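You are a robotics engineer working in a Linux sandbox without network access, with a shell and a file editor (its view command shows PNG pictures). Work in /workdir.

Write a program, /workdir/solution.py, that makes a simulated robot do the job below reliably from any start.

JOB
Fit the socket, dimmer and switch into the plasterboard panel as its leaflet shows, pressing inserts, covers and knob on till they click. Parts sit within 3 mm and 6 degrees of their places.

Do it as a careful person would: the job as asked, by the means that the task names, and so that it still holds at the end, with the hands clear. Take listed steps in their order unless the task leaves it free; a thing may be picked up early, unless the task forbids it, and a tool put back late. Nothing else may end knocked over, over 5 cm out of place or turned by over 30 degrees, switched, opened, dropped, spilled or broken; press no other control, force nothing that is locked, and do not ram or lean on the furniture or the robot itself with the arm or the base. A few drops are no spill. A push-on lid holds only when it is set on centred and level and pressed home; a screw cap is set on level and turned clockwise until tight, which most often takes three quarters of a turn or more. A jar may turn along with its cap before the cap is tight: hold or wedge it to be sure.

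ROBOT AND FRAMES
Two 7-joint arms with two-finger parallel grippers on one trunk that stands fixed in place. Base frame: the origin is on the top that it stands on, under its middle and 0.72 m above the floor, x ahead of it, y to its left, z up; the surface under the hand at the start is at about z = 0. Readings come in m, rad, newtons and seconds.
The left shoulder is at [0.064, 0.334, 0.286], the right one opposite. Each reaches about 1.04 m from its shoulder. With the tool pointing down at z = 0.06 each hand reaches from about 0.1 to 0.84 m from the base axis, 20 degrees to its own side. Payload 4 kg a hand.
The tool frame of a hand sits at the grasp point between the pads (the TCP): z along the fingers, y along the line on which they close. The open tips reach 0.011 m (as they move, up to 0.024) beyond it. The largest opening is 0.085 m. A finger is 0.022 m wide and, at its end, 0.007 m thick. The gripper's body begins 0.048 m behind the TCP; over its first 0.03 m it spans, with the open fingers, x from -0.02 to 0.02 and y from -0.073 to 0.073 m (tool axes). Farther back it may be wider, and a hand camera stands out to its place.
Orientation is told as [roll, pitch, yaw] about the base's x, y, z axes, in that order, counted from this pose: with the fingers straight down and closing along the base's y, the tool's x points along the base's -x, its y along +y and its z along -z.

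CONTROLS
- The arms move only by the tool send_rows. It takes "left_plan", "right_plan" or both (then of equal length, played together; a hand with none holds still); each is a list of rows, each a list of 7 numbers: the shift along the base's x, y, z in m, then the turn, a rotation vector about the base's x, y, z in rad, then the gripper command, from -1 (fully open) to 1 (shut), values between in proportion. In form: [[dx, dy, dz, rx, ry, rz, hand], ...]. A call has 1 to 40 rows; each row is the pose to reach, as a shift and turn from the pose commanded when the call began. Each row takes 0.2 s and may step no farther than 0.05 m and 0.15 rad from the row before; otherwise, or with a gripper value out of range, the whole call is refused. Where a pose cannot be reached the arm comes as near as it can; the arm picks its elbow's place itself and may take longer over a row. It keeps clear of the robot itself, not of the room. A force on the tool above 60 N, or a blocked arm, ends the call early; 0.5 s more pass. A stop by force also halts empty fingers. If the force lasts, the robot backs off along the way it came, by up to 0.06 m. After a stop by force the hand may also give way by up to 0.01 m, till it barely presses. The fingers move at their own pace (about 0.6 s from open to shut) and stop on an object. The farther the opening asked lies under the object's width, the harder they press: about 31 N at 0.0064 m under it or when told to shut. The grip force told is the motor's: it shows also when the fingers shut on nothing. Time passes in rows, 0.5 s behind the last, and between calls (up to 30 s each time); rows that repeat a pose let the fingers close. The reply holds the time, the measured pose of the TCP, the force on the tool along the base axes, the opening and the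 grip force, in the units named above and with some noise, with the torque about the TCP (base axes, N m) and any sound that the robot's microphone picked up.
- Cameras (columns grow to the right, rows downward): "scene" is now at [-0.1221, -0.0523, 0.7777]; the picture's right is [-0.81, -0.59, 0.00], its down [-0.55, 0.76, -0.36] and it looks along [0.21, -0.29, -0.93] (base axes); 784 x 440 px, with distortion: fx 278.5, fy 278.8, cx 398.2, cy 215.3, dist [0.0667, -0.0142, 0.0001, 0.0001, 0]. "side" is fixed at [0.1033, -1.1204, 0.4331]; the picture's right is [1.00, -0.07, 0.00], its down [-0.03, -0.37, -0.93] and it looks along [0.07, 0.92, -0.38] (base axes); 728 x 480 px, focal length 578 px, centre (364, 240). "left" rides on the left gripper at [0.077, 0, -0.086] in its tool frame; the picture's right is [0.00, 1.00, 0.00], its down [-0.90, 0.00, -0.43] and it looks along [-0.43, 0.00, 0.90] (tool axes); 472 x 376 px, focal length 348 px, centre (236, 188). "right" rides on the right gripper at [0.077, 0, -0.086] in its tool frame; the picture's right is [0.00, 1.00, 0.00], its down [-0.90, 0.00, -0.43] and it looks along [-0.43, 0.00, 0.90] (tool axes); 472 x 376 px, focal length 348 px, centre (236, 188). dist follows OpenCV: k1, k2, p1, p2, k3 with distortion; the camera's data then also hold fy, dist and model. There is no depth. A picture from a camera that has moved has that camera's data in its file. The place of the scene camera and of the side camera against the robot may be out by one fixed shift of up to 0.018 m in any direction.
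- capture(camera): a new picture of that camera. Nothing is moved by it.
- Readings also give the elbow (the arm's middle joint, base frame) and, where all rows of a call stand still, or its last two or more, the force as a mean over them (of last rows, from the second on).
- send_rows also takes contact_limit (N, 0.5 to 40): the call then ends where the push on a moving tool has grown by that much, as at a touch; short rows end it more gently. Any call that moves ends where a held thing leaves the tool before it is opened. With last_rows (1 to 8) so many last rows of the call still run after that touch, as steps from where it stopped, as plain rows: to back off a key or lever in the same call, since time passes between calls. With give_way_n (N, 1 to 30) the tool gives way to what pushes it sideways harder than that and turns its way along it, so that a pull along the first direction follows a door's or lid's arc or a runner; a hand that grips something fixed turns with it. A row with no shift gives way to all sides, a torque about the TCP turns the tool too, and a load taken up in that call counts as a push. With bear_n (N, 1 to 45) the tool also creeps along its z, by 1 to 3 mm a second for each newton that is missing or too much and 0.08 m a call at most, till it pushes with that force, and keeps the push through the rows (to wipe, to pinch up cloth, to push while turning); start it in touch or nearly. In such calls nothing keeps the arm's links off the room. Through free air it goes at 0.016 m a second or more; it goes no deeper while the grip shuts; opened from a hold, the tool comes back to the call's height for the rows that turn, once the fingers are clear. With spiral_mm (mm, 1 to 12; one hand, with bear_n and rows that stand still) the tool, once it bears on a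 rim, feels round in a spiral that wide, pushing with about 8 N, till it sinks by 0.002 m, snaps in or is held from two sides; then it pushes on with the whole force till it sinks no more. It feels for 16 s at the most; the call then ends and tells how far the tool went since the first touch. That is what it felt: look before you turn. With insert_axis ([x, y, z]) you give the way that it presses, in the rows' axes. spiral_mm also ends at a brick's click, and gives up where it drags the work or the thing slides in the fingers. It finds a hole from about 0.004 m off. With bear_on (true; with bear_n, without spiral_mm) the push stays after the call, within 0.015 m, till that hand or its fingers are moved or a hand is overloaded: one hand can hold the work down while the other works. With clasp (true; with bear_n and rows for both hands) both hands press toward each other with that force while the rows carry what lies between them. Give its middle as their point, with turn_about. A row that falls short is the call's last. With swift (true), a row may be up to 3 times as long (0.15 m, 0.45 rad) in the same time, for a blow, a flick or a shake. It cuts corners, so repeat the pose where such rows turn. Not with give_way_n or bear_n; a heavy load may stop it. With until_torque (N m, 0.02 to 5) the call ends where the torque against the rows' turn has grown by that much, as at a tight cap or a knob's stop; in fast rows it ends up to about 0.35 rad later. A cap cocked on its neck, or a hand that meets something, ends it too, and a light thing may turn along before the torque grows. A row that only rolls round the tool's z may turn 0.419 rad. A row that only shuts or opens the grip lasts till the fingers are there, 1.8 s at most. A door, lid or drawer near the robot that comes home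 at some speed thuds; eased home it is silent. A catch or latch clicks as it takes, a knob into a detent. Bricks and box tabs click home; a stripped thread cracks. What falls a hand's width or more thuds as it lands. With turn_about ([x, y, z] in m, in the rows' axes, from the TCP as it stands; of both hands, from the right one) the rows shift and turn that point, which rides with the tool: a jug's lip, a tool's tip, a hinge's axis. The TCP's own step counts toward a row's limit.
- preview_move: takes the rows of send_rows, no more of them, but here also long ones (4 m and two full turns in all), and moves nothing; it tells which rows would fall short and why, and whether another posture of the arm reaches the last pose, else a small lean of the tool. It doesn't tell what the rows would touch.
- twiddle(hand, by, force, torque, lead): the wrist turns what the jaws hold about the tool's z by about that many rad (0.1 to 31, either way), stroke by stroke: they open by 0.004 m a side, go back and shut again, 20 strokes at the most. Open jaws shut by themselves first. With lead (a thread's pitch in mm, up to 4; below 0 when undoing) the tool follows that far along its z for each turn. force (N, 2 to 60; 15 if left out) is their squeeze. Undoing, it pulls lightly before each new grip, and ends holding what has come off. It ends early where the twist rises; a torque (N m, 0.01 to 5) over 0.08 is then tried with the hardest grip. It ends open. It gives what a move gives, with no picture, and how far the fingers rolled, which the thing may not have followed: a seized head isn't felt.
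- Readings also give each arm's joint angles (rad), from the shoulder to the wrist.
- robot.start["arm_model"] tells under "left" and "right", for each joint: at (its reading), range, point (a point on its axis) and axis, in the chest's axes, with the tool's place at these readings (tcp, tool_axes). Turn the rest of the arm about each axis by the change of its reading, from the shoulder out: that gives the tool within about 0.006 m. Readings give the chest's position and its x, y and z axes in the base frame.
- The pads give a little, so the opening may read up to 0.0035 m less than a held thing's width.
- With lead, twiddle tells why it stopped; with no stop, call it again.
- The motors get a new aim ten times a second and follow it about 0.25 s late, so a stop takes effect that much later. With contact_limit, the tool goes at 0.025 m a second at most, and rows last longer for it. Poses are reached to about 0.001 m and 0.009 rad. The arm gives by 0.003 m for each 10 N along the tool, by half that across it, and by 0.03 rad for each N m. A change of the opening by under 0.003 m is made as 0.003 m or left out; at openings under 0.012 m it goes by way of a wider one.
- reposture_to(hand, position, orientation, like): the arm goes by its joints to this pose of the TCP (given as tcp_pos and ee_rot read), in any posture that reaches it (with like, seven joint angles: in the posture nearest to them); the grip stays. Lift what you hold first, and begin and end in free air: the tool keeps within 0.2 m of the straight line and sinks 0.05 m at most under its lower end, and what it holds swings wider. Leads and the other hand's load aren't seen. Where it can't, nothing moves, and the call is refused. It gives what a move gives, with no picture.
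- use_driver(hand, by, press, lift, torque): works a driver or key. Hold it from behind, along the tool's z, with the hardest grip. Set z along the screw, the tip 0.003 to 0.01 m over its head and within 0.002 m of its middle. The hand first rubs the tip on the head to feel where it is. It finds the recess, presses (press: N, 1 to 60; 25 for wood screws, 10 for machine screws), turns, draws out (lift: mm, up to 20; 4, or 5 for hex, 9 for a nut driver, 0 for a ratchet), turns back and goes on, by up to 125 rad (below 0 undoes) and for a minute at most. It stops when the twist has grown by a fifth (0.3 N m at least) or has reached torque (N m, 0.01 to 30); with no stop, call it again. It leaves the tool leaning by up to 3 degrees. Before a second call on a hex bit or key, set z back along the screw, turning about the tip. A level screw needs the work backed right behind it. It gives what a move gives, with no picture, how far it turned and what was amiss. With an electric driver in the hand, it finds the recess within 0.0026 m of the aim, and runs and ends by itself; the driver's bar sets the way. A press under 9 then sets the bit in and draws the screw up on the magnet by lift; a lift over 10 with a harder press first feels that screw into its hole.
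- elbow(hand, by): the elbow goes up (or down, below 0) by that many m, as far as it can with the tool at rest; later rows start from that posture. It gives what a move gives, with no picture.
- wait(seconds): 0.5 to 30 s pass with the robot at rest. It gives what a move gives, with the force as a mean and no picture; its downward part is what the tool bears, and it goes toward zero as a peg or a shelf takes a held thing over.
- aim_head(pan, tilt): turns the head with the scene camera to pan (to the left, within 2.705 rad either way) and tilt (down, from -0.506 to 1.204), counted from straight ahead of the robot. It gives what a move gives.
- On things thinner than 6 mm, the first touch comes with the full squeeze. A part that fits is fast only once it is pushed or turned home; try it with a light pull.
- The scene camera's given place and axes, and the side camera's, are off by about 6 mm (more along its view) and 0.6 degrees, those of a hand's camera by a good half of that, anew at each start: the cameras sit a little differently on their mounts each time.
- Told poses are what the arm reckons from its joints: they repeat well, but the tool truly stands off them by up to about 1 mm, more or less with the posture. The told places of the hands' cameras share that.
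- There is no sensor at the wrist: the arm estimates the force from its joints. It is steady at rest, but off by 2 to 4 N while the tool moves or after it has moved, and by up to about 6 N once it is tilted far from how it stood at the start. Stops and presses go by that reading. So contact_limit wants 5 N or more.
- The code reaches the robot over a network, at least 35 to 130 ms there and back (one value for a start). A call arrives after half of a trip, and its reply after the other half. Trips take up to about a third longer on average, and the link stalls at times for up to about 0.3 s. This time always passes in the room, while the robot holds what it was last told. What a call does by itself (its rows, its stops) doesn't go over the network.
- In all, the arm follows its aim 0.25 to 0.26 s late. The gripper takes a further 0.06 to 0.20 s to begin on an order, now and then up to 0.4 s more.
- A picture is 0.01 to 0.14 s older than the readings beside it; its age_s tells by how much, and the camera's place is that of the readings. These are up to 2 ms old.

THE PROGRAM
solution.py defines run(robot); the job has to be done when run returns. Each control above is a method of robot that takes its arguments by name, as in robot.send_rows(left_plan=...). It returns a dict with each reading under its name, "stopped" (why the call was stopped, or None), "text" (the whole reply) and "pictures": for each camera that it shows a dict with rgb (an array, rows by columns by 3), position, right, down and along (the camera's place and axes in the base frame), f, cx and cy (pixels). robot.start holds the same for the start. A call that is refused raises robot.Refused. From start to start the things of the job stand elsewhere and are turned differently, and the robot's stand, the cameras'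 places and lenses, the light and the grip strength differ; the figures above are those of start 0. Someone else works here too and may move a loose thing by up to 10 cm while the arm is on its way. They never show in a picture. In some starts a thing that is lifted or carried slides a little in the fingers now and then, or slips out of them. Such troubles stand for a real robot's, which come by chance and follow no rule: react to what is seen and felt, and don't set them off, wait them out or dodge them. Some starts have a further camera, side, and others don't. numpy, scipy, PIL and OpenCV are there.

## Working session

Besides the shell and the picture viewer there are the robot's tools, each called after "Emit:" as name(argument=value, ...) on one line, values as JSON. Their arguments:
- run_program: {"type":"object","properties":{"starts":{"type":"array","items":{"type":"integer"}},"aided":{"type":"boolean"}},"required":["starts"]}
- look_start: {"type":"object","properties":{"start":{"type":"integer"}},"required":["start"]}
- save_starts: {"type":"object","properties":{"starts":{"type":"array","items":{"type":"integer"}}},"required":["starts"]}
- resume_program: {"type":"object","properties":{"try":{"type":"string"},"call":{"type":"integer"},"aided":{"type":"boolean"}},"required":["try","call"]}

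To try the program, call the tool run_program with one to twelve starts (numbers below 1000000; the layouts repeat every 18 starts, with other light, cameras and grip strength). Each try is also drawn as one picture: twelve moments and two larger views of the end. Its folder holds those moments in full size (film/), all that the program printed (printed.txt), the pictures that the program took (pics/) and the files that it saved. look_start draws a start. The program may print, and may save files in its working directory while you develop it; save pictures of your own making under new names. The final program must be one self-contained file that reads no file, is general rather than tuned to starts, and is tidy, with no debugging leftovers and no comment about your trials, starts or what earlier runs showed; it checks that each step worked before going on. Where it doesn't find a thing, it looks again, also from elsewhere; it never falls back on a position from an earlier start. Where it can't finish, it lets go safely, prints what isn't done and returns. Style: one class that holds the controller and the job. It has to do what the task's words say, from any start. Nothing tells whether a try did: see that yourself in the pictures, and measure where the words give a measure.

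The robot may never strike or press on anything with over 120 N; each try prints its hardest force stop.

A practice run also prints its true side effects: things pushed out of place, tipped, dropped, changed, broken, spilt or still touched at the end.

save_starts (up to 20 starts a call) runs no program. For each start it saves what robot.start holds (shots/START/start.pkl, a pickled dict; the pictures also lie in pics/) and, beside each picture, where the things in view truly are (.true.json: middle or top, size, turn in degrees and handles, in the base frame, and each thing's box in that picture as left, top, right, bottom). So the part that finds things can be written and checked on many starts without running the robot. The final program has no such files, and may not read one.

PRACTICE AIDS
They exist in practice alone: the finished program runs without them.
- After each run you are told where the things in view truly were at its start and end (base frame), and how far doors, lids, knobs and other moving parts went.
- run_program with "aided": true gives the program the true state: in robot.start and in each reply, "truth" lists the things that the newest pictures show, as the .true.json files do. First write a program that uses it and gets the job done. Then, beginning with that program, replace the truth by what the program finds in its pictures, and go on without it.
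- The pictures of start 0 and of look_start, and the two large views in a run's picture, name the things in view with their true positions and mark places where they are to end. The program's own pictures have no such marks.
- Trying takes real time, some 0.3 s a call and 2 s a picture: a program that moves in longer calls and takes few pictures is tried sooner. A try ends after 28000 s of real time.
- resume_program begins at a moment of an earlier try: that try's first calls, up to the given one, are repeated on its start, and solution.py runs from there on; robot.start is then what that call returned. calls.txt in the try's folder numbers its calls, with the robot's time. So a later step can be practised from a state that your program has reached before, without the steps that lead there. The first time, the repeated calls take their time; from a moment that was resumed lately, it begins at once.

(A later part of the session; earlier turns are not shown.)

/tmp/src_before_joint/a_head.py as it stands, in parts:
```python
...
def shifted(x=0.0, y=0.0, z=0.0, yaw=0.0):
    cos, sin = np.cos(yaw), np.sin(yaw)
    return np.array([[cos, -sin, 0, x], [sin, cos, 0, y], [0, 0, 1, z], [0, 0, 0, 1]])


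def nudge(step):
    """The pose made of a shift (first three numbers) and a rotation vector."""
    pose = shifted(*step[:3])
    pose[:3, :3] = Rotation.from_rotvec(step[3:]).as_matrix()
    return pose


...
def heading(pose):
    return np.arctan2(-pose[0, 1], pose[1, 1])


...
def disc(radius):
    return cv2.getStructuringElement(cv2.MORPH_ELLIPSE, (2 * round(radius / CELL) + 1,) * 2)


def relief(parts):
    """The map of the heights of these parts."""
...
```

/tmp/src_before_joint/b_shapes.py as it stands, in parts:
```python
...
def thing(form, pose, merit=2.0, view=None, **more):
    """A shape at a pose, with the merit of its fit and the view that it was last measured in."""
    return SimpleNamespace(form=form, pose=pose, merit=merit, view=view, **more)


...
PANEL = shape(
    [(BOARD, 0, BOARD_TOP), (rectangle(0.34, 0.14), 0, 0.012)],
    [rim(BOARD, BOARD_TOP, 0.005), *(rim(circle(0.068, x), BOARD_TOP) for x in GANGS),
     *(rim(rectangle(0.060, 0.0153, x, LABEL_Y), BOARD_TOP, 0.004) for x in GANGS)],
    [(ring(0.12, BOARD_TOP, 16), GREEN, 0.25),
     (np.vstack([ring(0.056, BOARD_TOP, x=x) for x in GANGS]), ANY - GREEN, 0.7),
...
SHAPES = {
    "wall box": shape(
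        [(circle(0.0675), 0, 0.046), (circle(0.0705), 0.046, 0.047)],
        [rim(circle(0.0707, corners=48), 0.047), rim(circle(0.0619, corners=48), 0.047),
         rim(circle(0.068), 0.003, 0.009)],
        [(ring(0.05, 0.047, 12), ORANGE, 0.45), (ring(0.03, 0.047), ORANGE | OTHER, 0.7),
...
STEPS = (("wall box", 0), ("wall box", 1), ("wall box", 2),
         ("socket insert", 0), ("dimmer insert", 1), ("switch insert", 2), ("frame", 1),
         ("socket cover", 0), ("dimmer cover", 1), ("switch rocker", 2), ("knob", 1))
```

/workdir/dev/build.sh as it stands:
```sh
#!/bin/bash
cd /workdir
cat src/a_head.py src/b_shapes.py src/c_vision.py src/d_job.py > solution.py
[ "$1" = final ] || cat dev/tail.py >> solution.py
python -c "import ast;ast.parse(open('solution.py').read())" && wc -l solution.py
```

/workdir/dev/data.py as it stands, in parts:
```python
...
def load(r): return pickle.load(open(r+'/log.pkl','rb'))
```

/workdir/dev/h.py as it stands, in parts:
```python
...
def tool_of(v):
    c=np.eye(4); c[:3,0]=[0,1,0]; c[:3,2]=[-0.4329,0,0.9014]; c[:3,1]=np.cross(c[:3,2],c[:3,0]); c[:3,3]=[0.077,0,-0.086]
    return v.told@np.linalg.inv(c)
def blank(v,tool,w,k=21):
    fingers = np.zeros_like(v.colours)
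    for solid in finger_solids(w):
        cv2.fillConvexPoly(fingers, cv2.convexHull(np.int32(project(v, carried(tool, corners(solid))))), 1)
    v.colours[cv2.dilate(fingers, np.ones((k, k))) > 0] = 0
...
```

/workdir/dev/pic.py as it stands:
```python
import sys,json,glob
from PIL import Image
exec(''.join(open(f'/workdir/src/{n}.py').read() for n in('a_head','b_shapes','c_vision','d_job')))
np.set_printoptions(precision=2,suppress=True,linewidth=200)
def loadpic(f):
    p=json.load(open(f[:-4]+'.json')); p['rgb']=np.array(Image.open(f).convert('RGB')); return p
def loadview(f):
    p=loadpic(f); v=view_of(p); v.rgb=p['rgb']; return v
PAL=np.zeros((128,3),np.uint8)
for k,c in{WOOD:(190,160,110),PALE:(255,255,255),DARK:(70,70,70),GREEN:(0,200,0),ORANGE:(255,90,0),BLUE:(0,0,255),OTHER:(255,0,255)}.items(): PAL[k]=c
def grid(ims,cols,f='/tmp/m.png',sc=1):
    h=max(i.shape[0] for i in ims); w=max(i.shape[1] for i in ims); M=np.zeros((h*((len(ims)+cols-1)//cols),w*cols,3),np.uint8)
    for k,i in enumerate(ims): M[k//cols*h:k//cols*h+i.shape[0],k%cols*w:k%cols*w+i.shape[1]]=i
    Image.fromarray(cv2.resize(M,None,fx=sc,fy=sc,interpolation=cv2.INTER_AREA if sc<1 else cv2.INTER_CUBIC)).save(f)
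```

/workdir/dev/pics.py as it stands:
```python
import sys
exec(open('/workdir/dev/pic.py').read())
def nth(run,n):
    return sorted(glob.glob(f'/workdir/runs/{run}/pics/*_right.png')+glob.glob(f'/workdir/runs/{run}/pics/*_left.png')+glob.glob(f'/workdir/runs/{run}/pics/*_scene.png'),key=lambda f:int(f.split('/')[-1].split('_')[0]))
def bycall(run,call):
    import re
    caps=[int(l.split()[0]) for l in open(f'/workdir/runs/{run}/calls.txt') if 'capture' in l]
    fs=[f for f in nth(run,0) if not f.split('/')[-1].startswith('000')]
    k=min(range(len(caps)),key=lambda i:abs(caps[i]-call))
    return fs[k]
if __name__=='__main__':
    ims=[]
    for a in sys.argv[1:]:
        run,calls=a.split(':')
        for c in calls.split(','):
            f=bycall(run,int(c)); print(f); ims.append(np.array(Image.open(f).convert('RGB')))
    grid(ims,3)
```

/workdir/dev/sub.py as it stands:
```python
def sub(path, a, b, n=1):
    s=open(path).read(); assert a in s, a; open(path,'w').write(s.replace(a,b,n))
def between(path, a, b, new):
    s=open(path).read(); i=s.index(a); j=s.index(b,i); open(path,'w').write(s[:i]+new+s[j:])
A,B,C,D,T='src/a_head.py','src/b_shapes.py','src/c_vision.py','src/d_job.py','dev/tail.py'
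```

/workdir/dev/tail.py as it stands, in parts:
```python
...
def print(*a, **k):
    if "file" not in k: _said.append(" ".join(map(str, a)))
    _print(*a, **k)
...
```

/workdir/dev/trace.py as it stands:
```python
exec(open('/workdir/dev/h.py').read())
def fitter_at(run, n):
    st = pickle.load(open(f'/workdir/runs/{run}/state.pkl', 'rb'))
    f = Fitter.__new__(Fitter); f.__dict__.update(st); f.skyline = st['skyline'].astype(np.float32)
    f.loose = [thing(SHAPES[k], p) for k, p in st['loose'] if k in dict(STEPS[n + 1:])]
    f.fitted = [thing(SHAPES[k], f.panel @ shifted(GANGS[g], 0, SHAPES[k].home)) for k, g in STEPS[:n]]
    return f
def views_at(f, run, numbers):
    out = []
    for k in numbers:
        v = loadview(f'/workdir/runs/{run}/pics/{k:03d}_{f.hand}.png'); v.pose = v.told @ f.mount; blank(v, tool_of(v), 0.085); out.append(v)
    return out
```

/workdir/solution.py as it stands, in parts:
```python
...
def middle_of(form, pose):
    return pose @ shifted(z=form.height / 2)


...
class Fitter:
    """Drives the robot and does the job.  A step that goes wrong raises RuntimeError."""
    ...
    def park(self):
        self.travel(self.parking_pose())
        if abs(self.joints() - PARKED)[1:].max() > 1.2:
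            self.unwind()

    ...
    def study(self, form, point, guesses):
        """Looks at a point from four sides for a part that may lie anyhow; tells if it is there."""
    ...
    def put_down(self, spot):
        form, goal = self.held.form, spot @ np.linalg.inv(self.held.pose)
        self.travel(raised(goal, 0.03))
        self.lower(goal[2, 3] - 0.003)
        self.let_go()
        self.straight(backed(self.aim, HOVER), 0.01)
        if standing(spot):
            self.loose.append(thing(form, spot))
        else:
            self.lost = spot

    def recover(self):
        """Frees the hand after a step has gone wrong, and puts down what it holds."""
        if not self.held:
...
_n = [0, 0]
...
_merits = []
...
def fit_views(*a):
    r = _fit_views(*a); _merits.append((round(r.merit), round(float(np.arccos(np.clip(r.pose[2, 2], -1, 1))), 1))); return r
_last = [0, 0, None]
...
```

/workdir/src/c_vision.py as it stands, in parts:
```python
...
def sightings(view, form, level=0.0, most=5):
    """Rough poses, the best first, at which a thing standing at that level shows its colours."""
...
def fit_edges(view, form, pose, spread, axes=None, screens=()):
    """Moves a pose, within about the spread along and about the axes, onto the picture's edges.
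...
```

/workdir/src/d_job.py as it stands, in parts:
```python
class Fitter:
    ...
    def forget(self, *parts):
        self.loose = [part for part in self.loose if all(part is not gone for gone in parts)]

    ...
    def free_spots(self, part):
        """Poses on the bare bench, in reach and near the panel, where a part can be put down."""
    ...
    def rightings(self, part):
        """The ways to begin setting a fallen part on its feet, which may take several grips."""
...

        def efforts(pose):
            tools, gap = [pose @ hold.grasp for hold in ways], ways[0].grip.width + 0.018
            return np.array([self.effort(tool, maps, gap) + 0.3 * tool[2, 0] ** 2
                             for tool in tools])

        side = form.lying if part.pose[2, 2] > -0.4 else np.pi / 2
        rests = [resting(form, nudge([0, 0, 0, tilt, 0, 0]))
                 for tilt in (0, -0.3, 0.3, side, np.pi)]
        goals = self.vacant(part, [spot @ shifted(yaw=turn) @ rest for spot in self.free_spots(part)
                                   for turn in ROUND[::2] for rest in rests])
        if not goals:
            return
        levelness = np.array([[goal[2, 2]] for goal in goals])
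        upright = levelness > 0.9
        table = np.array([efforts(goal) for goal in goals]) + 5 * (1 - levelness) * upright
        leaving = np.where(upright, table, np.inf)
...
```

```bash
cd /workdir; sed -n "/== start ('dimmer cover'/,/== ('dimmer cover'/p" runs/053_start143/log.txt | grep -v "travel\|unwind\|  measure True" | cut -c1-230 | sed 's/the force on the tool changed by as much/T/' | awk '/infeasible/{c++; if(c>2) next} !/infeasible/{if(c>2)print "   ..."c" infeasible"; c=0} {print}' | head -70
```

```text
== start ('dimmer cover', 1)
  plan dimmer cover [118.6 200.5   0. ] 10.9 cost 1.75 turn 90 lean -0.48 ('RELAY', '[616.9 170.    0. ] 10.9')
  plan dimmer cover [119.2 200.4  -0.2] 10.7 cost 1.45 turn 90 lean -0.48 ('RELAY', '[616.9 170.    0. ] 10.7')
  plan dimmer cover [616.9 170.    0. ] 10.7 cost 0.01 turn 180 lean 0.00 final
  plan dimmer cover [617.1 169.   -0.1] 10.8 cost -0.29 turn 180 lean 0.00 final
  DROP dimmer cover [580.2 187.5  79.2] 10.6 tilt 0.69
  RECOVER #513 pic 110  w 0.0851 [564.  184.4  99.1] -169.4 sup 0.88 ['dimmer cover: dropped on purpose']
  SEARCH dimmer cover [691.8 224.6   7. ] #521-534 [('[687.5 227.7  14.6] -77.1', 'tilt 3.13')] merits [(488, 3.1), (488, 3.1), (488, 3.1), (488, 3.1)]
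  plan dimmer cover [687.5 227.7  14.6] -77.1 cost 2.68 turn 90 lean 0.00 ('RELAY', '[235.8 -58.9  14. ] -167.1')
  plan dimmer cover [687.2 228.   14.1] -77.4 cost 2.38 turn 90 lean 0.00 ('RELAY', '[235.8 -58.9  14. ] -167.4')
   #552 t=1185 {'contact_limit': 7} z=23.3 tip=3.3 F [-2.7, 0.4, 2.4] w 0.0548 T 
  SEARCH dimmer cover [235.7 -59.6   7. ] #558-572 [('[235.5 -59.4  14.5] 102.8', 'tilt 3.14')] merits [(550, 3.1), (550, 3.1), (546, 3.1), (546, 3.1)]
  plan dimmer cover [235.5 -59.4  14.5] 102.8 cost 2.65 turn -0 lean 0.00 ('RELAY', '[ 510.7 -104.5   14. ] 147.8')
  plan dimmer cover [235.7 -59.1  13.6] 102.5 cost 2.35 turn -0 lean 0.00 ('RELAY', '[ 510.7 -104.5   14. ] 147.5')
   #587 t=1291 {'contact_limit': 7} z=25.6 tip=5.6 F [-3.5, 0.2, 2.3] w 0.0548 T 
  SEARCH dimmer cover [ 510.3 -104.9    7. ] #593-606 [('[ 510.3 -104.7   14.6] -122.2', 'tilt 3.14')] merits [(620, 3.1), (620, 3.1), (620, 3.1), (620, 3.1)]
  plan dimmer cover [ 510.3 -104.7   14.6] -122.2 cost 2.67 turn 90 lean 0.00 ('RELAY', '[175.5 -51.4  14. ] -167.2')
  plan dimmer cover [ 510.2 -104.5   13.9] -122.3 cost 2.37 turn 90 lean 0.00 ('RELAY', '[175.5 -51.4  14. ] -167.3')
   #623 t=1397 {'contact_limit': 7} z=23.4 tip=3.4 F [-2.2, -2.2, 2.4] w 0.0548 T 
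  SEARCH dimmer cover [175.7 -52.2   7. ] #629-643 [('[175.7 -52.   14.2] -167.3', 'tilt 3.13')] merits [(481, 3.1), (481, 3.1), (481, 3.1), (481, 3.1)]
  infeasible [[0.64, -1.3, -0.05, -0.05, -0.81, 0.01], [0.49, -0.58, -0.02, -1.55, 0.77, -0.0]] row 4: joint 6 at its end (1 is at the shoulder); short by 0.011 m and 0.035 rad; another posture of the arm reaches the
  plan dimmer cover [175.7 -52.   14.2] -167.3 cost 1.67 turn 90 lean -0.69 ('RELAY', '[ 346.7 -129.1   27.4] -32.3')
  plan dimmer cover [175.7 -51.3  13.8] -167.3 cost 1.37 turn 90 lean -0.81 ('RELAY', '[ 346.7 -129.1   27.4] -32.3')
  SEARCH dimmer cover [ 338.7 -137.1    7. ] #666-679 [('[ 347.3 -129.1   25.5] 3.6', 'tilt 1.57')] merits [(314, 1.6), (306, 1.6), (306, 1.6), (298, 1.6)]
  plan dimmer cover [ 347.3 -129.1   25.5] 3.6 cost 0.31 turn 90 lean 0.92 ('RELAY', '[ 467.3 -129.6    0. ] 48.6')
  plan dimmer cover [ 347.4 -128.    27.4] 123.4 cost 0.03 turn 90 lean 0.92 ('RELAY', '[ 415.4 -125.5    0. ] 33.4')
  plan dimmer cover [ 415.4 -125.5    0. ] 33.4 cost 0.03 turn 90 lean 0.00 final
  plan dimmer cover [ 416.1 -125.3   -0.2] 33.4 cost -0.27 turn 90 lean 0.00 final
  held  [-0.1 -0.5  0. ] [ 2.  0. -1.] sup 0.89 top 0.13
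  drift 1 [ 0.1 -0.3 -0.1] [-0.  0.  1.] sup 0.92 n 159
   #722 t=1663 {'contact_limit': 7} z=88.4 tip=68.4 F [-2.7, 1.4, 1.6] w 0.0548 T 
  lower_in True [-0.3  0.4  3.5] [ 1.  2. -4.]
   #730 t=1678 {'contact_limit': 7} z=86.6 tip=68.4 F [-1.7, -2.2, 1.5] w 0.0624 T 
   #733 t=1682 {'contact_limit': 22} z=89.4 tip=69.4 F [-2.0, -1.0, 0.5] w 0.0548 T snap
  drift 9 [0.1 0.1 0.1] [0. 1. 0.] sup 0.95 n 561
  inspect [-0.2  0.1 -1. ] [ 6. -1.  8.] sup 0.83 n 70
== ('dimmer cover', 1) None t=1687 #737
```

```bash
cd /workdir; cat > /tmp/t.py <<'EOF'
exec(open('/workdir/dev/trace.py').read())
run='053_start143'
st=pickle.load(open(f'/workdir/runs/{run}/state.pkl','rb'))
f=fitter_at(run,8); f.phantoms=[]; f.failed_grasps=[]; f.held=None
for k,p in st['loose']:
    if k not in dict(STEPS[9:]): f.skyline[cv2.dilate(relief([thing(SHAPES[k],p)]), disc(0.012)) > 0] = 0
form=SHAPES['dimmer cover']
pose=shifted(0.6875,0.2277,0.0146,np.radians(-77.1))@nudge([0,0,0,np.pi,0,0])
def show(p): return f"{p.cost:.2f} lean {p.hold.lean:.2f} goal {np.round(p.goal[:3,3]*1000)} h{np.degrees(heading(p.goal)):.0f} t{np.arccos(np.clip(p.goal[2,2],-1,1)):.2f}"
for it in range(5):
    part=thing(form,pose); f.loose.append(part)
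    print('spots',[tuple(np.round(s[:2,3]*1000).astype(int).tolist()) for s in f.free_spots(part)])
    plans=sorted([p for p in f.rightings(part) if p.cost<np.inf],key=lambda p:p.cost)
    for p in plans[:3]: print('  ',show(p))
    f.forget(part); pose=plans[0].goal
    if pose[2,2]>0.9: break
EOF
python /tmp/t.py
```

```text
spots [(419, 242), (353, 249), (386, -69), (460, -66), (503, 238), (459, 291), (393, 308), (415, -126), (191, -71), (511, -104), (564, -51), (630, 90), (617, 170), (580, 243), (522, 300), (132, -16)]
   1.68 lean 0.92 goal [630.  90.  27.] h-32 t1.57
   1.68 lean 0.92 goal [ 415. -126.   27.] h148 t1.57
   1.74 lean 0.69 goal [630.  90.  27.] h148 t1.57
spots [(419, 242), (353, 249), (386, -69), (460, -66), (487, 251), (415, 305), (222, -74), (415, -126), (564, 231), (345, 328), (511, -104), (630, 90), (144, -40), (370, -170), (636, 176), (557, 298)]
   0.34 lean 0.69 goal [ 511. -104.    0.] h58 t0.00
   0.34 lean 0.81 goal [ 511. -104.    0.] h58 t0.00
   0.34 lean 0.69 goal [636. 176.   0.] h58 t0.00
```

```bash
cd /workdir; cat > /tmp/e.py <<'EOF'
exec(open('dev/sub.py').read())
sub(D,"for tilt in (0, -0.3, 0.3, side, np.pi)]","for tilt in (0, -0.3, 0.3, -side, side, np.pi)]")
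EOF
python /tmp/e.py; sed -i 's/^for it in range(5):/for spin in SQUARE:\n  pose=shifted(0.6875,0.2277,0.0146,np.radians(-77.1))@nudge([0,0,0,np.pi,0,0])@shifted(yaw=spin)\n  for it in range(1):/' /tmp/t.py; time python /tmp/t.py | grep -v spots; grep -n "self.lost" src/d_job.py
```

```text
   1.68 lean 0.92 goal [630.  90.  27.] h-32 t1.57
   1.68 lean 0.92 goal [ 415. -126.   27.] h148 t1.57
   1.74 lean 0.69 goal [630.  90.  27.] h148 t1.57
   1.68 lean 0.92 goal [630.  90.  27.] h58 t1.57
   1.68 lean 0.92 goal [ 415. -126.   27.] h-122 t1.57
   1.74 lean 0.69 goal [630.  90.  27.] h-122 t1.57
   1.68 lean 0.92 goal [630.  90.  27.] h148 t1.57
   1.68 lean 0.92 goal [ 415. -126.   27.] h-32 t1.57
   1.74 lean 0.69 goal [630.  90.  27.] h-32 t1.57
   1.68 lean 0.92 goal [630.  90.  27.] h-122 t1.57
   1.68 lean 0.92 goal [ 415. -126.   27.] h58 t1.57
   1.74 lean 0.69 goal [630.  90.  27.] h58 t1.57
9:        self.hand = self.aim = self.panel = self.held = self.lost = None
87:                self.held, self.lost = None, self.aim
415:        if self.lost is not None:
416:            lost, self.lost = self.lost, None
435:            self.lost = part.pose
596:            self.lost = part.pose
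723:            self.lost = nominal
746:            self.lost = part.pose
787:            self.lost = spot
real	0m32.394s
user	0m32.346s
sys	0m0.136s
```

```bash
cd /workdir; cat > /tmp/e.py <<'EOF'
exec(open('dev/sub.py').read())
sub(D,'''            self.loose.append(thing(form, spot))
        else:
            self.lost = spot
''','''            self.loose.append(thing(form, spot))
            return
        self.park()
        if not self.study(form, middle_of(form, spot)[:3, 3], [spot]):
            self.lost = spot
''')
sub(T,'''_merits.append((round(r.merit), round(float(np.arccos(np.clip(r.pose[2, 2], -1, 1))), 1))); return r''','''a[3] > 0.15 or _merits.append((round(r.merit), round(float(np.arccos(np.clip(r.pose[2, 2], -1, 1))), 1))); return r''')
EOF
python /tmp/e.py; awk 'length>100{print FILENAME": "FNR}' src/*.py; cat dev/drops2.py; cat >> dev/drops2.py <<'EOF'
_search = Fitter.search
def _budget(s, *a):
    if _n[0] > 1200: raise LookupError("budget of this test is used up")
    return _search(s, *a)
Fitter.search = _budget
EOF
dev/build.sh; echo 'DROPS, RADII, SEED = (1,4,7,9,10), (0.003,0.05), 5' >> solution.py; cat dev/drops2.py >> solution.py
```

```text
_sight = Fitter.sight
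_dropped = set()
def _drop(s, seat):
    n = len(s.fitted)
    if n in _dropped or n not in DROPS:
        return _sight(s, seat)
    _dropped.add(n)
    rng = np.random.default_rng(int(abs(s.panel[0, 3]) * 1e5) + n + SEED)
    for _ in range(30):
        r, a = rng.uniform(*RADII), rng.uniform(0, 7)
        pose = shifted(r * np.cos(a), r * np.sin(a)) @ raised(seat @ shifted(yaw=rng.uniform(-.5, .5)), s.held.form.entry + 0.02) @ np.linalg.inv(s.held.pose)
        if s.on_panel(pose[:3, 3]) and s.effort(pose, s.maps(), 0.085) < 1 and s.feasible([pose]): break
    s.travel(pose)
    L("  DROP", _name(s.held.form), _mm(s.tool() @ s.held.pose), "off", (np.linalg.inv(seat) @ s.tool() @ s.held.pose)[:3, 3] * 1000)
    s.held, s.lost = None, s.aim
    s.set_gap(FULL_OPENING)
    raise RuntimeError("dropped on purpose")
Fitter.sight = _drop
1726 solution.py
```

Emit:
run_program(starts=[144,145,146,147,148,149])

```text
start 144: the program ran to its end; ended at 1062 s after 582 calls; force stops 0; side effects: none; picture: runs/054_start144/film.png
truly, at the start (base frame, m): wall box middle [0.18, -0.077, 0.024], turned -109.0 degrees; wall box middle [0.313, -0.076, 0.024], turned -74.0 degrees; wall box middle [0.496, -0.101, 0.024], turned -74.0 degrees; triple frame middle [0.42, -0.278, 0.006], turned -90.0 degrees; socket insert middle [0.442, -0.521, 0.02], turned -82.0 degrees; dimmer insert middle [0.194, -0.488, 0.028], turned -86.0 degrees; switch insert middle [0.336, -0.509, 0.02], turned -104.0 degrees; socket cover middle [0.272, 0.079, 0.007], turned -79.0 degrees; dimmer cover middle [0.109, -0.565, 0.007], turned -94.0 degrees; switch rocker middle [0.382, 0.022, 0.007], turned -106.0 degrees; dimmer knob middle [0.321, -0.637, 0.008],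 turned -76.0 degrees; panel leaflet middle [0.662, -0.22, 0.133], turned -91.0 degrees; worn stator middle [0.34, 0.155, 0.05], turned -90.0 degrees; wing nut middle [0.43, 0.17, 0.012], turned -120.0 degrees; new stator middle [0.24, 0.16, 0.05], turned -90.0 degrees
truly, at the end (base frame, m): wall box middle [0.26, -0.28, 0.034], turned -80.0 degrees; wall box middle [0.26, -0.209, 0.034], turned -90.0 degrees; wall box middle [0.26, -0.351, 0.034], turned -91.0 degrees; triple frame middle [0.26, -0.28, 0.062], turned -90.0 degrees; socket insert middle [0.26, -0.209, 0.05], turned -90.0 degrees; dimmer insert middle [0.26, -0.28, 0.057], turned -89.0 degrees; switch insert middle [0.26, -0.351, 0.05], turned -90.0 degrees; socket cover middle [0.26, -0.209, 0.066], turned -90.0 degrees; dimmer cover middle [0.26, -0.28, 0.066], turned -89.0 degrees; switch rocker middle [0.26, -0.351, 0.066], turned 90.0 degrees; dimmer knob middle [0.26, -0.28, 0.082], turned 160.0 degrees; scrap tray middle [0.275, 0.545, 0.018], turned -90.0 degrees; outlet flange middle [0.405, 0.375, 0.027], turned -87.0 degrees; pump leaflet middle [0.649, 0.335, 0.133], turned -90.0 degrees; wing nut middle [0.43, 0.245, 0.012], turned -70.0 degrees
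wall box: dropped on purpose
dimmer insert: dropped on purpose
socket cover: dropped on purpose
switch rocker: dropped on purpose
knob: dropped on purpose

start 145: the program ran to its end; ended at 1316 s after 538 calls; force stops 0; side effects: none; picture: runs/054_start145/film.png
truly, at the start (base frame, m): wall box middle [0.11, -0.136, 0.024], turned -94.0 degrees; wall box middle [0.249, -0.076, 0.024], turned -69.0 degrees; wall box middle [0.478, -0.046, 0.024], turned -104.0 degrees; triple frame middle [0.43, -0.257, 0.006], turned -82.0 degrees; socket insert middle [0.408, -0.469, 0.02], turned -107.0 degrees; dimmer insert middle [0.144, -0.521, 0.028], turned -103.0 degrees; switch insert middle [0.256, -0.498, 0.02], turned -99.0 degrees; socket cover middle [0.138, 0.001, 0.007], turned -122.0 degrees; dimmer cover middle [0.265, -0.608, 0.007], turned -81.0 degrees; switch rocker middle [0.33, 0.043, 0.007], turned -54.0 degrees; dimmer knob middle [0.366, -0.575, 0.008], turned -107.0 degrees; panel leaflet middle [0.641, -0.251, 0.133], turned -89.0 degrees; wing nut middle [0.43, 0.17, 0.012], turned -120.0 degrees; worn stator middle [0.34, 0.155, 0.05], turned -90.0 degrees; wing nut middle [0.43, 0.245, 0.012], turned -70.0 degrees; new stator middle [0.24, 0.16, 0.05], turned -90.0 degrees
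truly, at the end (base frame, m): wall box middle [0.26, -0.28, 0.034], turned 178.0 degrees; wall box middle [0.259, -0.209, 0.034], turned -90.0 degrees; wall box middle [0.26, -0.351, 0.034], turned -90.0 degrees; triple frame middle [0.261, -0.28, 0.062], turned -90.0 degrees; socket insert middle [0.26, -0.209, 0.05], turned -90.0 degrees; dimmer insert middle [0.26, -0.28, 0.057], turned -90.0 degrees; switch insert middle [0.26, -0.351, 0.05], turned -90.0 degrees; socket cover middle [0.361, -0.166, 0.028], turned -109.0 degrees; dimmer cover middle [0.265, -0.608, 0.007], turned -81.0 degrees; switch rocker middle [0.33, 0.043, 0.007], turned -54.0 degrees; dimmer knob middle [0.366, -0.575, 0.008], turned -107.0 degrees; scrap tray middle [0.275, 0.545, 0.018], turned -90.0 degrees; outlet flange middle [0.405, 0.375, 0.027], turned -87.0 degrees; pump leaflet middle [0.649, 0.335, 0.133], turned -90.0 degrees; wing nut middle [0.43, 0.245, 0.012], turned -70.0 degrees
wall box: dropped on purpose
dimmer insert: dropped on purpose
socket cover: dropped on purpose
socket cover: something is in the way
socket cover: something is in the way
socket cover: something is in the way
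socket cover: something is in the way
socket cover: something is in the way
socket cover: something is in the way
socket cover: something is in the way
socket cover: something is in the way
socket cover: something is in the way
socket cover: something is in the way
socket cover: something is in the way
socket cover: something is in the way
socket cover: something is in the way
socket cover: something is in the way
socket cover: something is in the way
socket cover: something is in the way
socket cover: something is in the way
socket cover: something is in the way
socket cover: something is in the way
socket cover: given up
Not fitted: socket cover, dimmer cover, switch rocker, knob

start 146: the program ran to its end; ended at 950 s after 525 calls; force stops 0; side effects: none; picture: runs/054_start146/film.png
truly, at the start (base frame, m): wall box middle [0.148, -0.066, 0.024], turned -122.0 degrees; wall box middle [0.318, -0.076, 0.024], turned -90.0 degrees; wall box middle [0.458, -0.045, 0.024], turned -82.0 degrees; triple frame middle [0.424, -0.291, 0.006], turned -94.0 degrees; socket insert middle [0.378, -0.472, 0.02], turned -118.0 degrees; dimmer insert middle [0.181, -0.51, 0.028], turned -94.0 degrees; switch insert middle [0.276, -0.482, 0.02], turned -94.0 degrees; socket cover middle [0.153, 0.079, 0.007], turned -100.0 degrees; dimmer cover middle [0.149, -0.601, 0.007], turned -91.0 degrees; switch rocker middle [0.348, 0.022, 0.007], turned -99.0 degrees; dimmer knob middle [0.34, -0.607, 0.008], turned -58.0 degrees; panel leaflet middle [0.606, -0.352, 0.133], turned -93.0 degrees; worn stator middle [0.34, 0.155, 0.05], turned -90.0 degrees; wing nut middle [0.43, 0.17, 0.012], turned -120.0 degrees; new stator middle [0.24, 0.16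, 0.05], turned -90.0 degrees
truly, at the end (base frame, m): wall box middle [0.259, -0.28, 0.034], turned -92.0 degrees; wall box middle [0.261, -0.209, 0.034], turned -90.0 degrees; triple frame middle [0.26, -0.28, 0.062], turned -90.0 degrees; socket insert middle [0.26, -0.209, 0.05], turned -90.0 degrees; dimmer insert middle [0.26, -0.28, 0.057], turned -90.0 degrees; switch insert middle [0.26, -0.351, 0.05], turned -90.0 degrees; socket cover middle [0.26, -0.209, 0.066], turned -90.0 degrees; dimmer cover middle [0.26, -0.28, 0.066], turned -90.0 degrees; switch rocker middle [0.26, -0.351, 0.066], turned -90.0 degrees; dimmer knob middle [0.26, -0.28, 0.082], turned -89.0 degrees; scrap tray middle [0.275, 0.545, 0.018], turned -90.0 degrees; outlet flange middle [0.405, 0.375, 0.027], turned -87.0 degrees; panel leaflet middle [0.606, -0.352, 0.133], turned -93.0 degrees; pump leaflet middle [0.649, 0.335, 0.133], turned -90.0 degrees; wing nut middle [0.43, 0.245, 0.012], turned -70.0 degrees
wall box: dropped on purpose
dimmer insert: dropped on purpose
socket cover: dropped on purpose
switch rocker: dropped on purpose
knob: dropped on purpose

start 147: the program ran to its end; ended at 1124 s after 628 calls; force stops 0; side effects: none; picture: runs/054_start147/film.png
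truly, at the start (base frame, m): wall box middle [0.142, -0.03, 0.024], turned -87.0 degrees; wall box middle [0.25, -0.056, 0.024], turned -80.0 degrees; wall box middle [0.429, -0.077, 0.024], turned -74.0 degrees; triple frame middle [0.416, -0.281, 0.006], turned -96.0 degrees; socket insert middle [0.433, -0.464, 0.02], turned -91.0 degrees; dimmer insert middle [0.217, -0.481, 0.028], turned -65.0 degrees; switch insert middle [0.331, -0.526, 0.02], turned -79.0 degrees; socket cover middle [0.197, 0.076, 0.007], turned -96.0 degrees; dimmer cover middle [0.138, -0.598, 0.007], turned -91.0 degrees; switch rocker middle [0.314, 0.064, 0.007], turned -118.0 degrees; dimmer knob middle [0.416, -0.568, 0.008], turned -115.0 degrees; worn stator middle [0.34, 0.155, 0.05], turned -90.0 degrees; panel leaflet middle [0.624, -0.385, 0.133], turned -93.0 degrees; wing nut middle [0.43, 0.17, 0.012], turned -120.0 degrees; new stator middle [0.24, 0.16, 0.05], turned -90.0 degrees
truly, at the end (base frame, m): wall box middle [0.26, -0.351, 0.034], turned -90.0 degrees; wall box middle [0.26, -0.28, 0.034], turned -92.0 degrees; wall box middle [0.26, -0.209, 0.034], turned -91.0 degrees; triple frame middle [0.26, -0.279, 0.062], turned -90.0 degrees; socket insert middle [0.26, -0.209, 0.05], turned -90.0 degrees; dimmer insert middle [0.26, -0.28, 0.057], turned -90.0 degrees; switch insert middle [0.26, -0.351, 0.05], turned -90.0 degrees; socket cover middle [0.26, -0.209, 0.066], turned 90.0 degrees; dimmer cover middle [0.26, -0.28, 0.066], turned -90.0 degrees; switch rocker middle [0.26, -0.351, 0.066], turned -90.0 degrees; dimmer knob middle [0.26, -0.28, 0.082], turned 48.0 degrees; scrap tray middle [0.275, 0.545, 0.018], turned -90.0 degrees; outlet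 flange middle [0.405, 0.375, 0.027], turned -87.0 degrees; panel leaflet middle [0.624, -0.385, 0.133], turned -93.0 degrees; pump leaflet middle [0.649, 0.335, 0.133], turned -90.0 degrees; wing nut middle [0.43, 0.245, 0.012], turned -70.0 degrees
wall box: dropped on purpose
dimmer insert: dropped on purpose
socket cover: dropped on purpose
socket cover: it is not home
switch rocker: dropped on purpose
knob: dropped on purpose

start 148: the program ran to its end; ended at 1237 s after 640 calls; force stops 0; side effects: none; picture: runs/054_start148/film.png
truly, at the start (base frame, m): wall box middle [0.224, -0.07, 0.024], turned -82.0 degrees; wall box middle [0.316, -0.04, 0.024], turned -94.0 degrees; wall box middle [0.422, 0.001, 0.024], turned -118.0 degrees; triple frame middle [0.398, -0.269, 0.006], turned -77.0 degrees; socket insert middle [0.411, -0.572, 0.02], turned -93.0 degrees; dimmer insert middle [0.205, -0.502, 0.028], turned -72.0 degrees; switch insert middle [0.314, -0.523, 0.02], turned -72.0 degrees; socket cover middle [0.228, 0.039, 0.007], turned -116.0 degrees; dimmer cover middle [0.151, -0.632, 0.007], turned -63.0 degrees; switch rocker middle [0.329, 0.063, 0.007], turned -83.0 degrees; dimmer knob middle [0.359, -0.651, 0.008], turned -68.0 degrees; panel leaflet middle [0.609, -0.284, 0.133], turned -90.0 degrees; worn stator middle [0.34, 0.155, 0.05], turned -90.0 degrees; wing nut middle [0.43, 0.17, 0.012], turned -120.0 degrees; new stator middle [0.24, 0.16, 0.05], turned -90.0 degrees
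truly, at the end (base frame, m): wall box middle [0.26, -0.28, 0.034], turned -75.0 degrees; wall box middle [0.26, -0.209, 0.034], turned -90.0 degrees; wall box middle [0.26, -0.351, 0.034], turned -92.0 degrees; triple frame middle [0.26, -0.28, 0.062], turned -90.0 degrees; socket insert middle [0.26, -0.209, 0.05], turned -91.0 degrees; dimmer insert middle [0.26, -0.28, 0.057], turned -90.0 degrees; switch insert middle [0.26, -0.351, 0.05], turned -90.0 degrees; socket cover middle [0.26, -0.209, 0.066], turned 180.0 degrees; dimmer cover middle [0.26, -0.28, 0.066], turned -90.0 degrees; switch rocker middle [0.26, -0.351, 0.066], turned -90.0 degrees; dimmer knob middle [0.26, -0.28, 0.082], turned -36.0 degrees; scrap tray middle [0.275, 0.545, 0.018], turned -90.0 degrees; outlet flange middle [0.405, 0.375, 0.027], turned -87.0 degrees; pump leaflet middle [0.649, 0.335, 0.133], turned -90.0 degrees; wing nut middle [0.43, 0.245, 0.012], turned -70.0 degrees; panel leaflet middle [0.609, -0.284, 0.133], turned -90.0 degrees
wall box: it was not between the fingers
wall box: dropped on purpose
dimmer insert: dropped on purpose
socket cover: dropped on purpose
dimmer cover: it slipped out of the fingers
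switch rocker: dropped on purpose
knob: dropped on purpose

start 149: the program ran to its end; ended at 123 s after 72 calls; force stops 0; side effects: none; picture: runs/054_start149/film.png
truly, at the start (base frame, m): wall box middle [0.137, -0.076, 0.024], turned -67.0 degrees; wall box middle [0.286, -0.037, 0.024], turned -103.0 degrees; wall box middle [0.475, -0.162, 0.024], turned -83.0 degrees; triple frame middle [0.372, -0.255, 0.006], turned -91.0 degrees; socket insert middle [0.443, -0.448, 0.02], turned -94.0 degrees; dimmer insert middle [0.2, -0.519, 0.028], turned -102.0 degrees; switch insert middle [0.316, -0.475, 0.02], turned -75.0 degrees; socket cover middle [0.156, 0.09, 0.007], turned -56.0 degrees; dimmer cover middle [0.245, -0.615, 0.007], turned -56.0 degrees; switch rocker middle [0.383, 0.005, 0.007], turned -95.0 degrees; dimmer knob middle [0.385, -0.595, 0.008], turned -96.0 degrees; worn stator middle [0.34, 0.155, 0.05], turned -90.0 degrees; wing nut middle [0.43, 0.17, 0.012], turned -120.0 degrees; panel leaflet middle [0.654, -0.256, 0.133], turned -87.0 degrees; new stator middle [0.24, 0.16, 0.05], turned -90.0 degrees; wing nut middle [0.43, 0.245, 0.012], turned -70.0 degrees
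truly, at the end (base frame, m): wall box middle [0.137, -0.076, 0.024], turned -67.0 degrees; wall box middle [0.286, -0.037, 0.024], turned -103.0 degrees; wall box middle [0.475, -0.162, 0.024], turned -83.0 degrees; triple frame middle [0.372, -0.255, 0.006], turned -91.0 degrees; socket insert middle [0.443, -0.448, 0.02], turned -94.0 degrees; dimmer insert middle [0.2, -0.519, 0.028], turned -102.0 degrees; switch insert middle [0.316, -0.475, 0.02], turned -75.0 degrees; socket cover middle [0.156, 0.09, 0.007], turned -56.0 degrees; dimmer cover middle [0.245, -0.615, 0.007], turned -56.0 degrees; switch rocker middle [0.383, 0.005, 0.007], turned -95.0 degrees; dimmer knob middle [0.385, -0.595, 0.008], turned -96.0 degrees; scrap tray middle [0.275, 0.545, 0.018], turned -90.0 degrees; outlet flange middle [0.405, 0.375, 0.027], turned -87.0 degrees; pump leaflet middle [0.649, 0.335, 0.133], turned -90.0 degrees; wing nut middle [0.43, 0.245, 0.012], turned -70.0 degrees
the panel was not seen well enough
Not fitted: wall box, wall box, wall box, socket insert, dimmer insert, switch insert, frame, socket cover, dimmer cover, switch rocker, knob
```

```bash
cd /workdir; cut -c1-200 runs/054_start149/log.txt | grep -v travel | head -20; ls runs/054_start149/pics/*.png | xargs -n1 basename | tr '\n' ' '; python - <<'EOF'
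exec(open('/workdir/dev/pic.py').read())
fs=sorted(glob.glob('/workdir/runs/054_start149/pics/*.png'))
ims=[]
for f in [f for f in fs if 'scene' in f][-2:]:
    v=loadview(f); ims+= [cv2.resize(v.rgb,(472,265)),cv2.resize(PAL[v.colours&127],(472,265))]
fs=[f for f in fs if 'right' in f]
for f in fs[-4:]:
    v=loadview(f); ims+= [v.rgb,PAL[v.colours&127]]
grid(ims,4)
EOF
```

```text
calibrated right 9 [ 288.  -293.4    0. ] -89.9 [0. 0. 0.] [0. 0. 0.]
loose []
  infeasible [[0.61, -1.57, 0.34, -0.0, 0.3, 0.0]] row 4: the arm would meet the other arm; short by 0.009 m and 0.017 rad; no clear posture reaches the last pose from her
  infeasible [[0.61, -1.51, 0.34, -0.32, 0.3, 0.0]] row 4: the arm would meet the other arm; short by 0.009 m and 0.0 rad; no clear posture reaches the last pose from here)
  infeasible [[0.61, -1.62, 0.34, 0.31, 0.3, 0.0]] row 4: the arm would meet the other arm; short by 0.012 m and 0.035 rad; no clear posture reaches the last pose from her
  infeasible [[0.52, -1.57, 0.32, -0.01, 0.45, 0.0]] row 5: the arm would meet the other arm; short by 0.027 m and 0.052 rad; no clear posture reaches the last pose from her
  infeasible [[0.53, -1.46, 0.32, -0.37, 0.45, 0.0]] row 5: the arm would meet the other arm; short by 0.027 m and 0.017 rad; no clear posture reaches the last pose from her
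  infeasible [[0.59, -1.27, 0.28, -0.3, 0.6, 0.0]] row 6: the arm would meet the other arm; short by 0.033 m and 0.035 rad; another posture of the arm reaches the last pos
  infeasible [[0.58, -1.41, 0.28, 0.1, 0.6, 0.0]] row 6: the arm would meet the other arm; short by 0.038 m and 0.07 rad; another posture of the arm reaches the last pose
  infeasible [[0.63, -1.16, 0.28, -0.67, 0.6, 0.0]] row 6: the arm would meet the other arm; short by 0.017 m and 0.017 rad; another posture of the arm reaches the last pos
  infeasible [[0.6, -1.54, 0.28, 0.49, 0.6, 0.0]] row 5: the arm would meet the other arm; short by 0.017 m and 0.052 rad; no clear posture reaches the last pose from her
calibrated left 9 [ 288.  -293.4    0. ] -89.9 [0. 0. 0.] [0. 0. 0.]
loose []
  RECOVER #69 pic 19  w 0.0853 [340.5 521.9 326.3] -145.8 sup 0.13 ['the panel was not seen well enough']
000_left.png 000_right.png 000_scene.png 000_side.png 005_scene.png 008_right.png 012_right.png 015_right.png 019_right.png 022_right.png 027_right.png 030_right.png 034_right.png 037_right.png 043_left.png 046_left.png 050_left.png 053_left.png 066_left.png 070_left.png 073_left.png 077_left.png 080_left.png 
```

View /tmp/m.png

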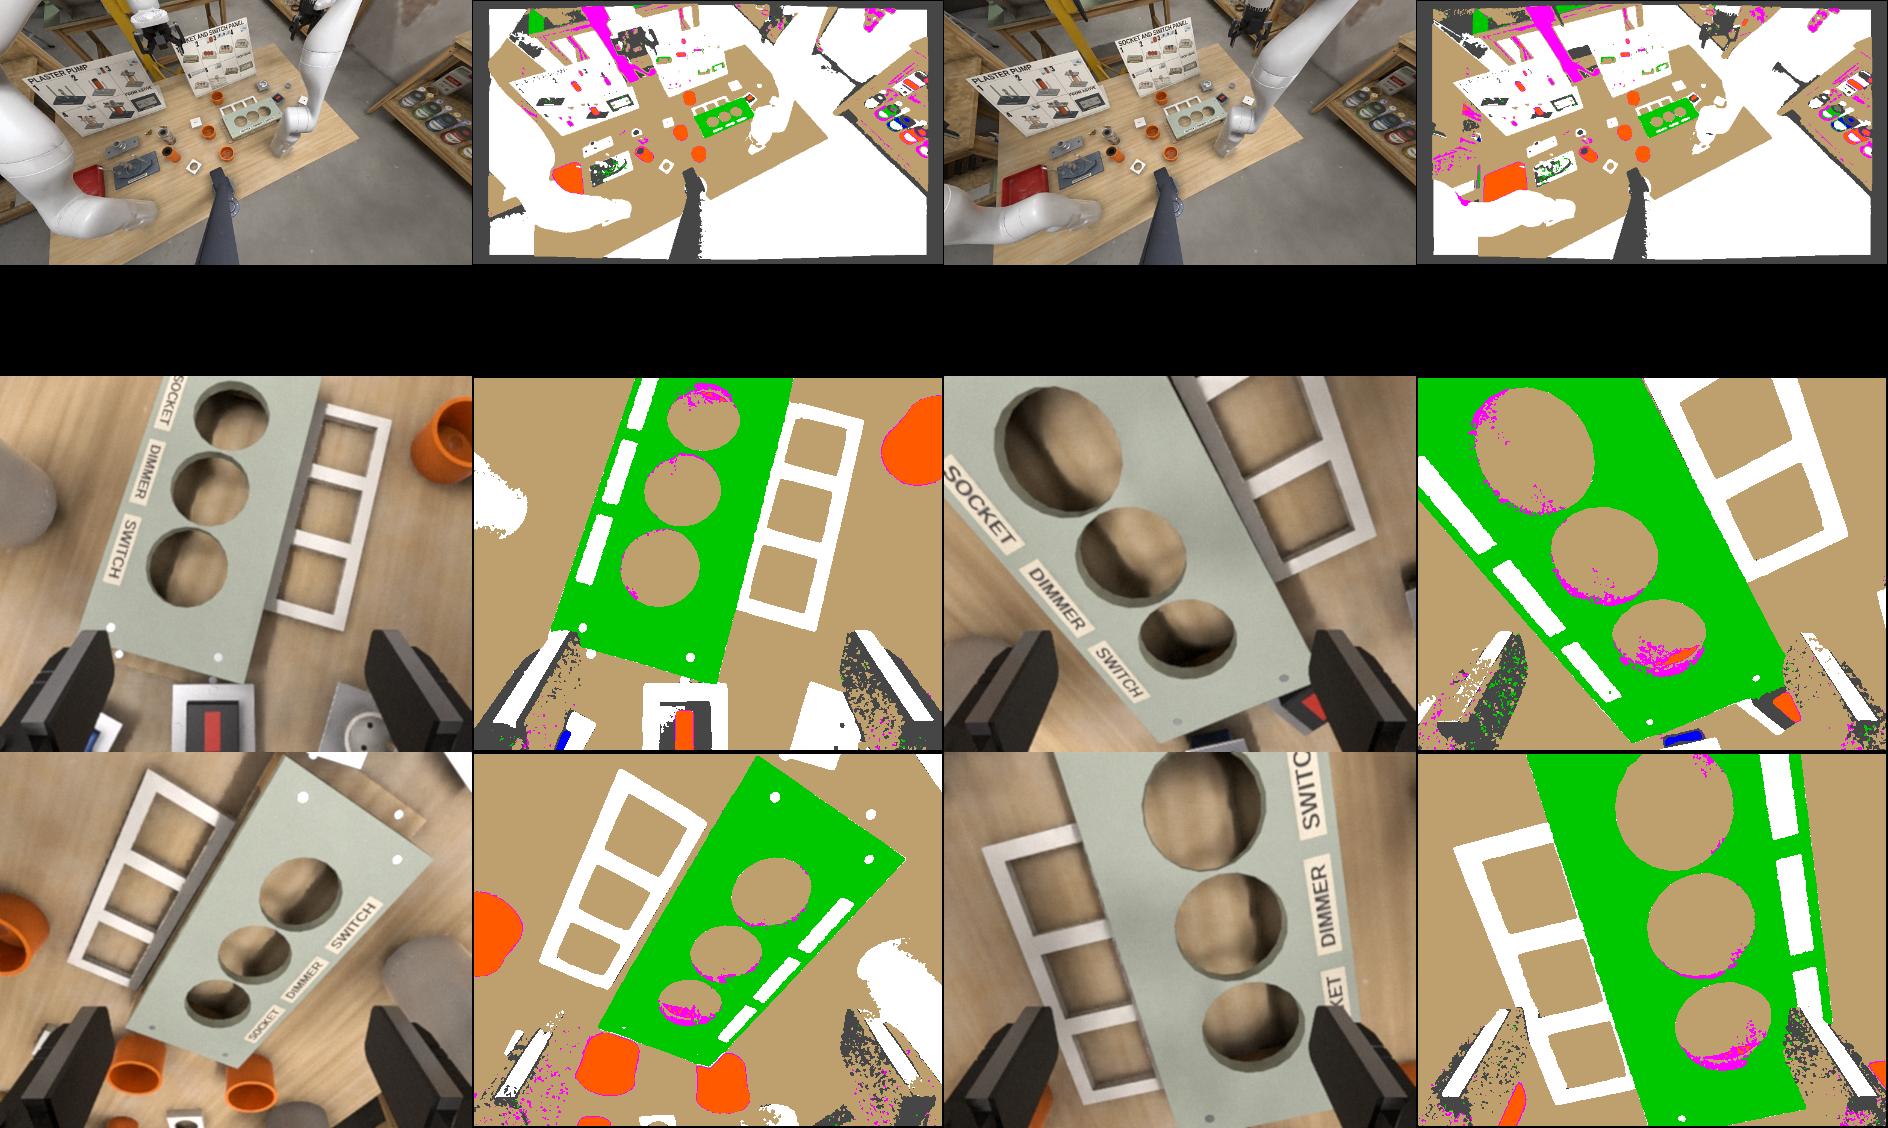

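```bash
cd /workdir; cat > /tmp/t.py <<'EOF'
exec(open('/workdir/dev/h.py').read())
import time
def locate(view):
    for pose in sightings(view, PANEL):
        fit = fit_edges(view, PANEL, pose, (0.006, 0.006, 0.001, 0.001, 0.001, 0.04))
        if fit and fit.support > 0.55: return fit
for run in ['054_start149']+[f'052_start{k}' for k in range(126,138)]+['053_start143']:
    true=np.array([0.37,0.09]) if '143' in run else np.array([0.26,-0.28])
    fs=sorted(glob.glob(f'/workdir/runs/{run}/pics/*.png'),key=lambda f:int(f.split('/')[-1].split('_')[0]))
    fs=[f for f in fs if '/000' not in f][:12]; out=[]; t=time.time()
    for f in fs:
        v=loadview(f)
        if 'scene' not in f: blank(v,tool_of(v),0.085)
        r=locate(v); out.append(('S' if 'scene' in f else '')+('-' if r is None else '%.0f(%.2f)'%(1000*np.linalg.norm(r.pose[:2,3]-true),r.support)))
    print(run[-3:],' '.join(out),'%.0fs'%(time.time()-t),flush=True)
EOF
python /tmp/t.py
```

```text
149 S31(0.79) - - - - - 3(1.00) 1(0.96) 1(0.97) - - - 8s
126 S20(0.85) - - - - - 1(1.00) 1(0.96) 2(0.98) 1(0.92) - - 7s
127 S17(0.79) - - - - - 1(1.00) 1(0.98) 2(1.00) 1(0.97) - - 8s
128 S13(0.71) - - - - - 1(1.00) 1(0.97) 1(0.98) 70(0.77) - - 8s
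129 S10(0.75) - - - - - 4(1.00) 4(0.99) 4(1.00) 4(0.95) - - 8s
130 S5(0.83) - - - - - - 4(1.00) 70(0.66) 5(0.99) 3(0.94) - 8s
131 S6(0.93) - - - - - - 3(1.00) - 2(1.00) 2(0.96) - 8s
132 S7(0.95) - - - - - - 3(1.00) 5(0.97) 6(0.99) 4(0.98) - 7s
133 S6(0.96) - - - - - - 4(1.00) 4(0.98) 4(0.99) 3(0.94) - 8s
134 S12(0.87) - - - - - - 3(1.00) 2(0.95) 3(0.97) 3(0.91) - 7s
135 S14(0.93) - - - - - 2(1.00) 2(0.97) 2(0.99) 2(0.98) - - 8s
136 S13(0.87) - - - - - - 2(0.99) 2(0.99) 3(1.00) 3(0.97) - 8s
137 S10(0.85) - - - - - - 3(0.99) 3(0.93) 3(1.00) 3(0.93) - 7s
143 S14(0.93) - - - - - - 3(0.99) 71(0.90) 4(1.00) 3(0.94) - 8s
```

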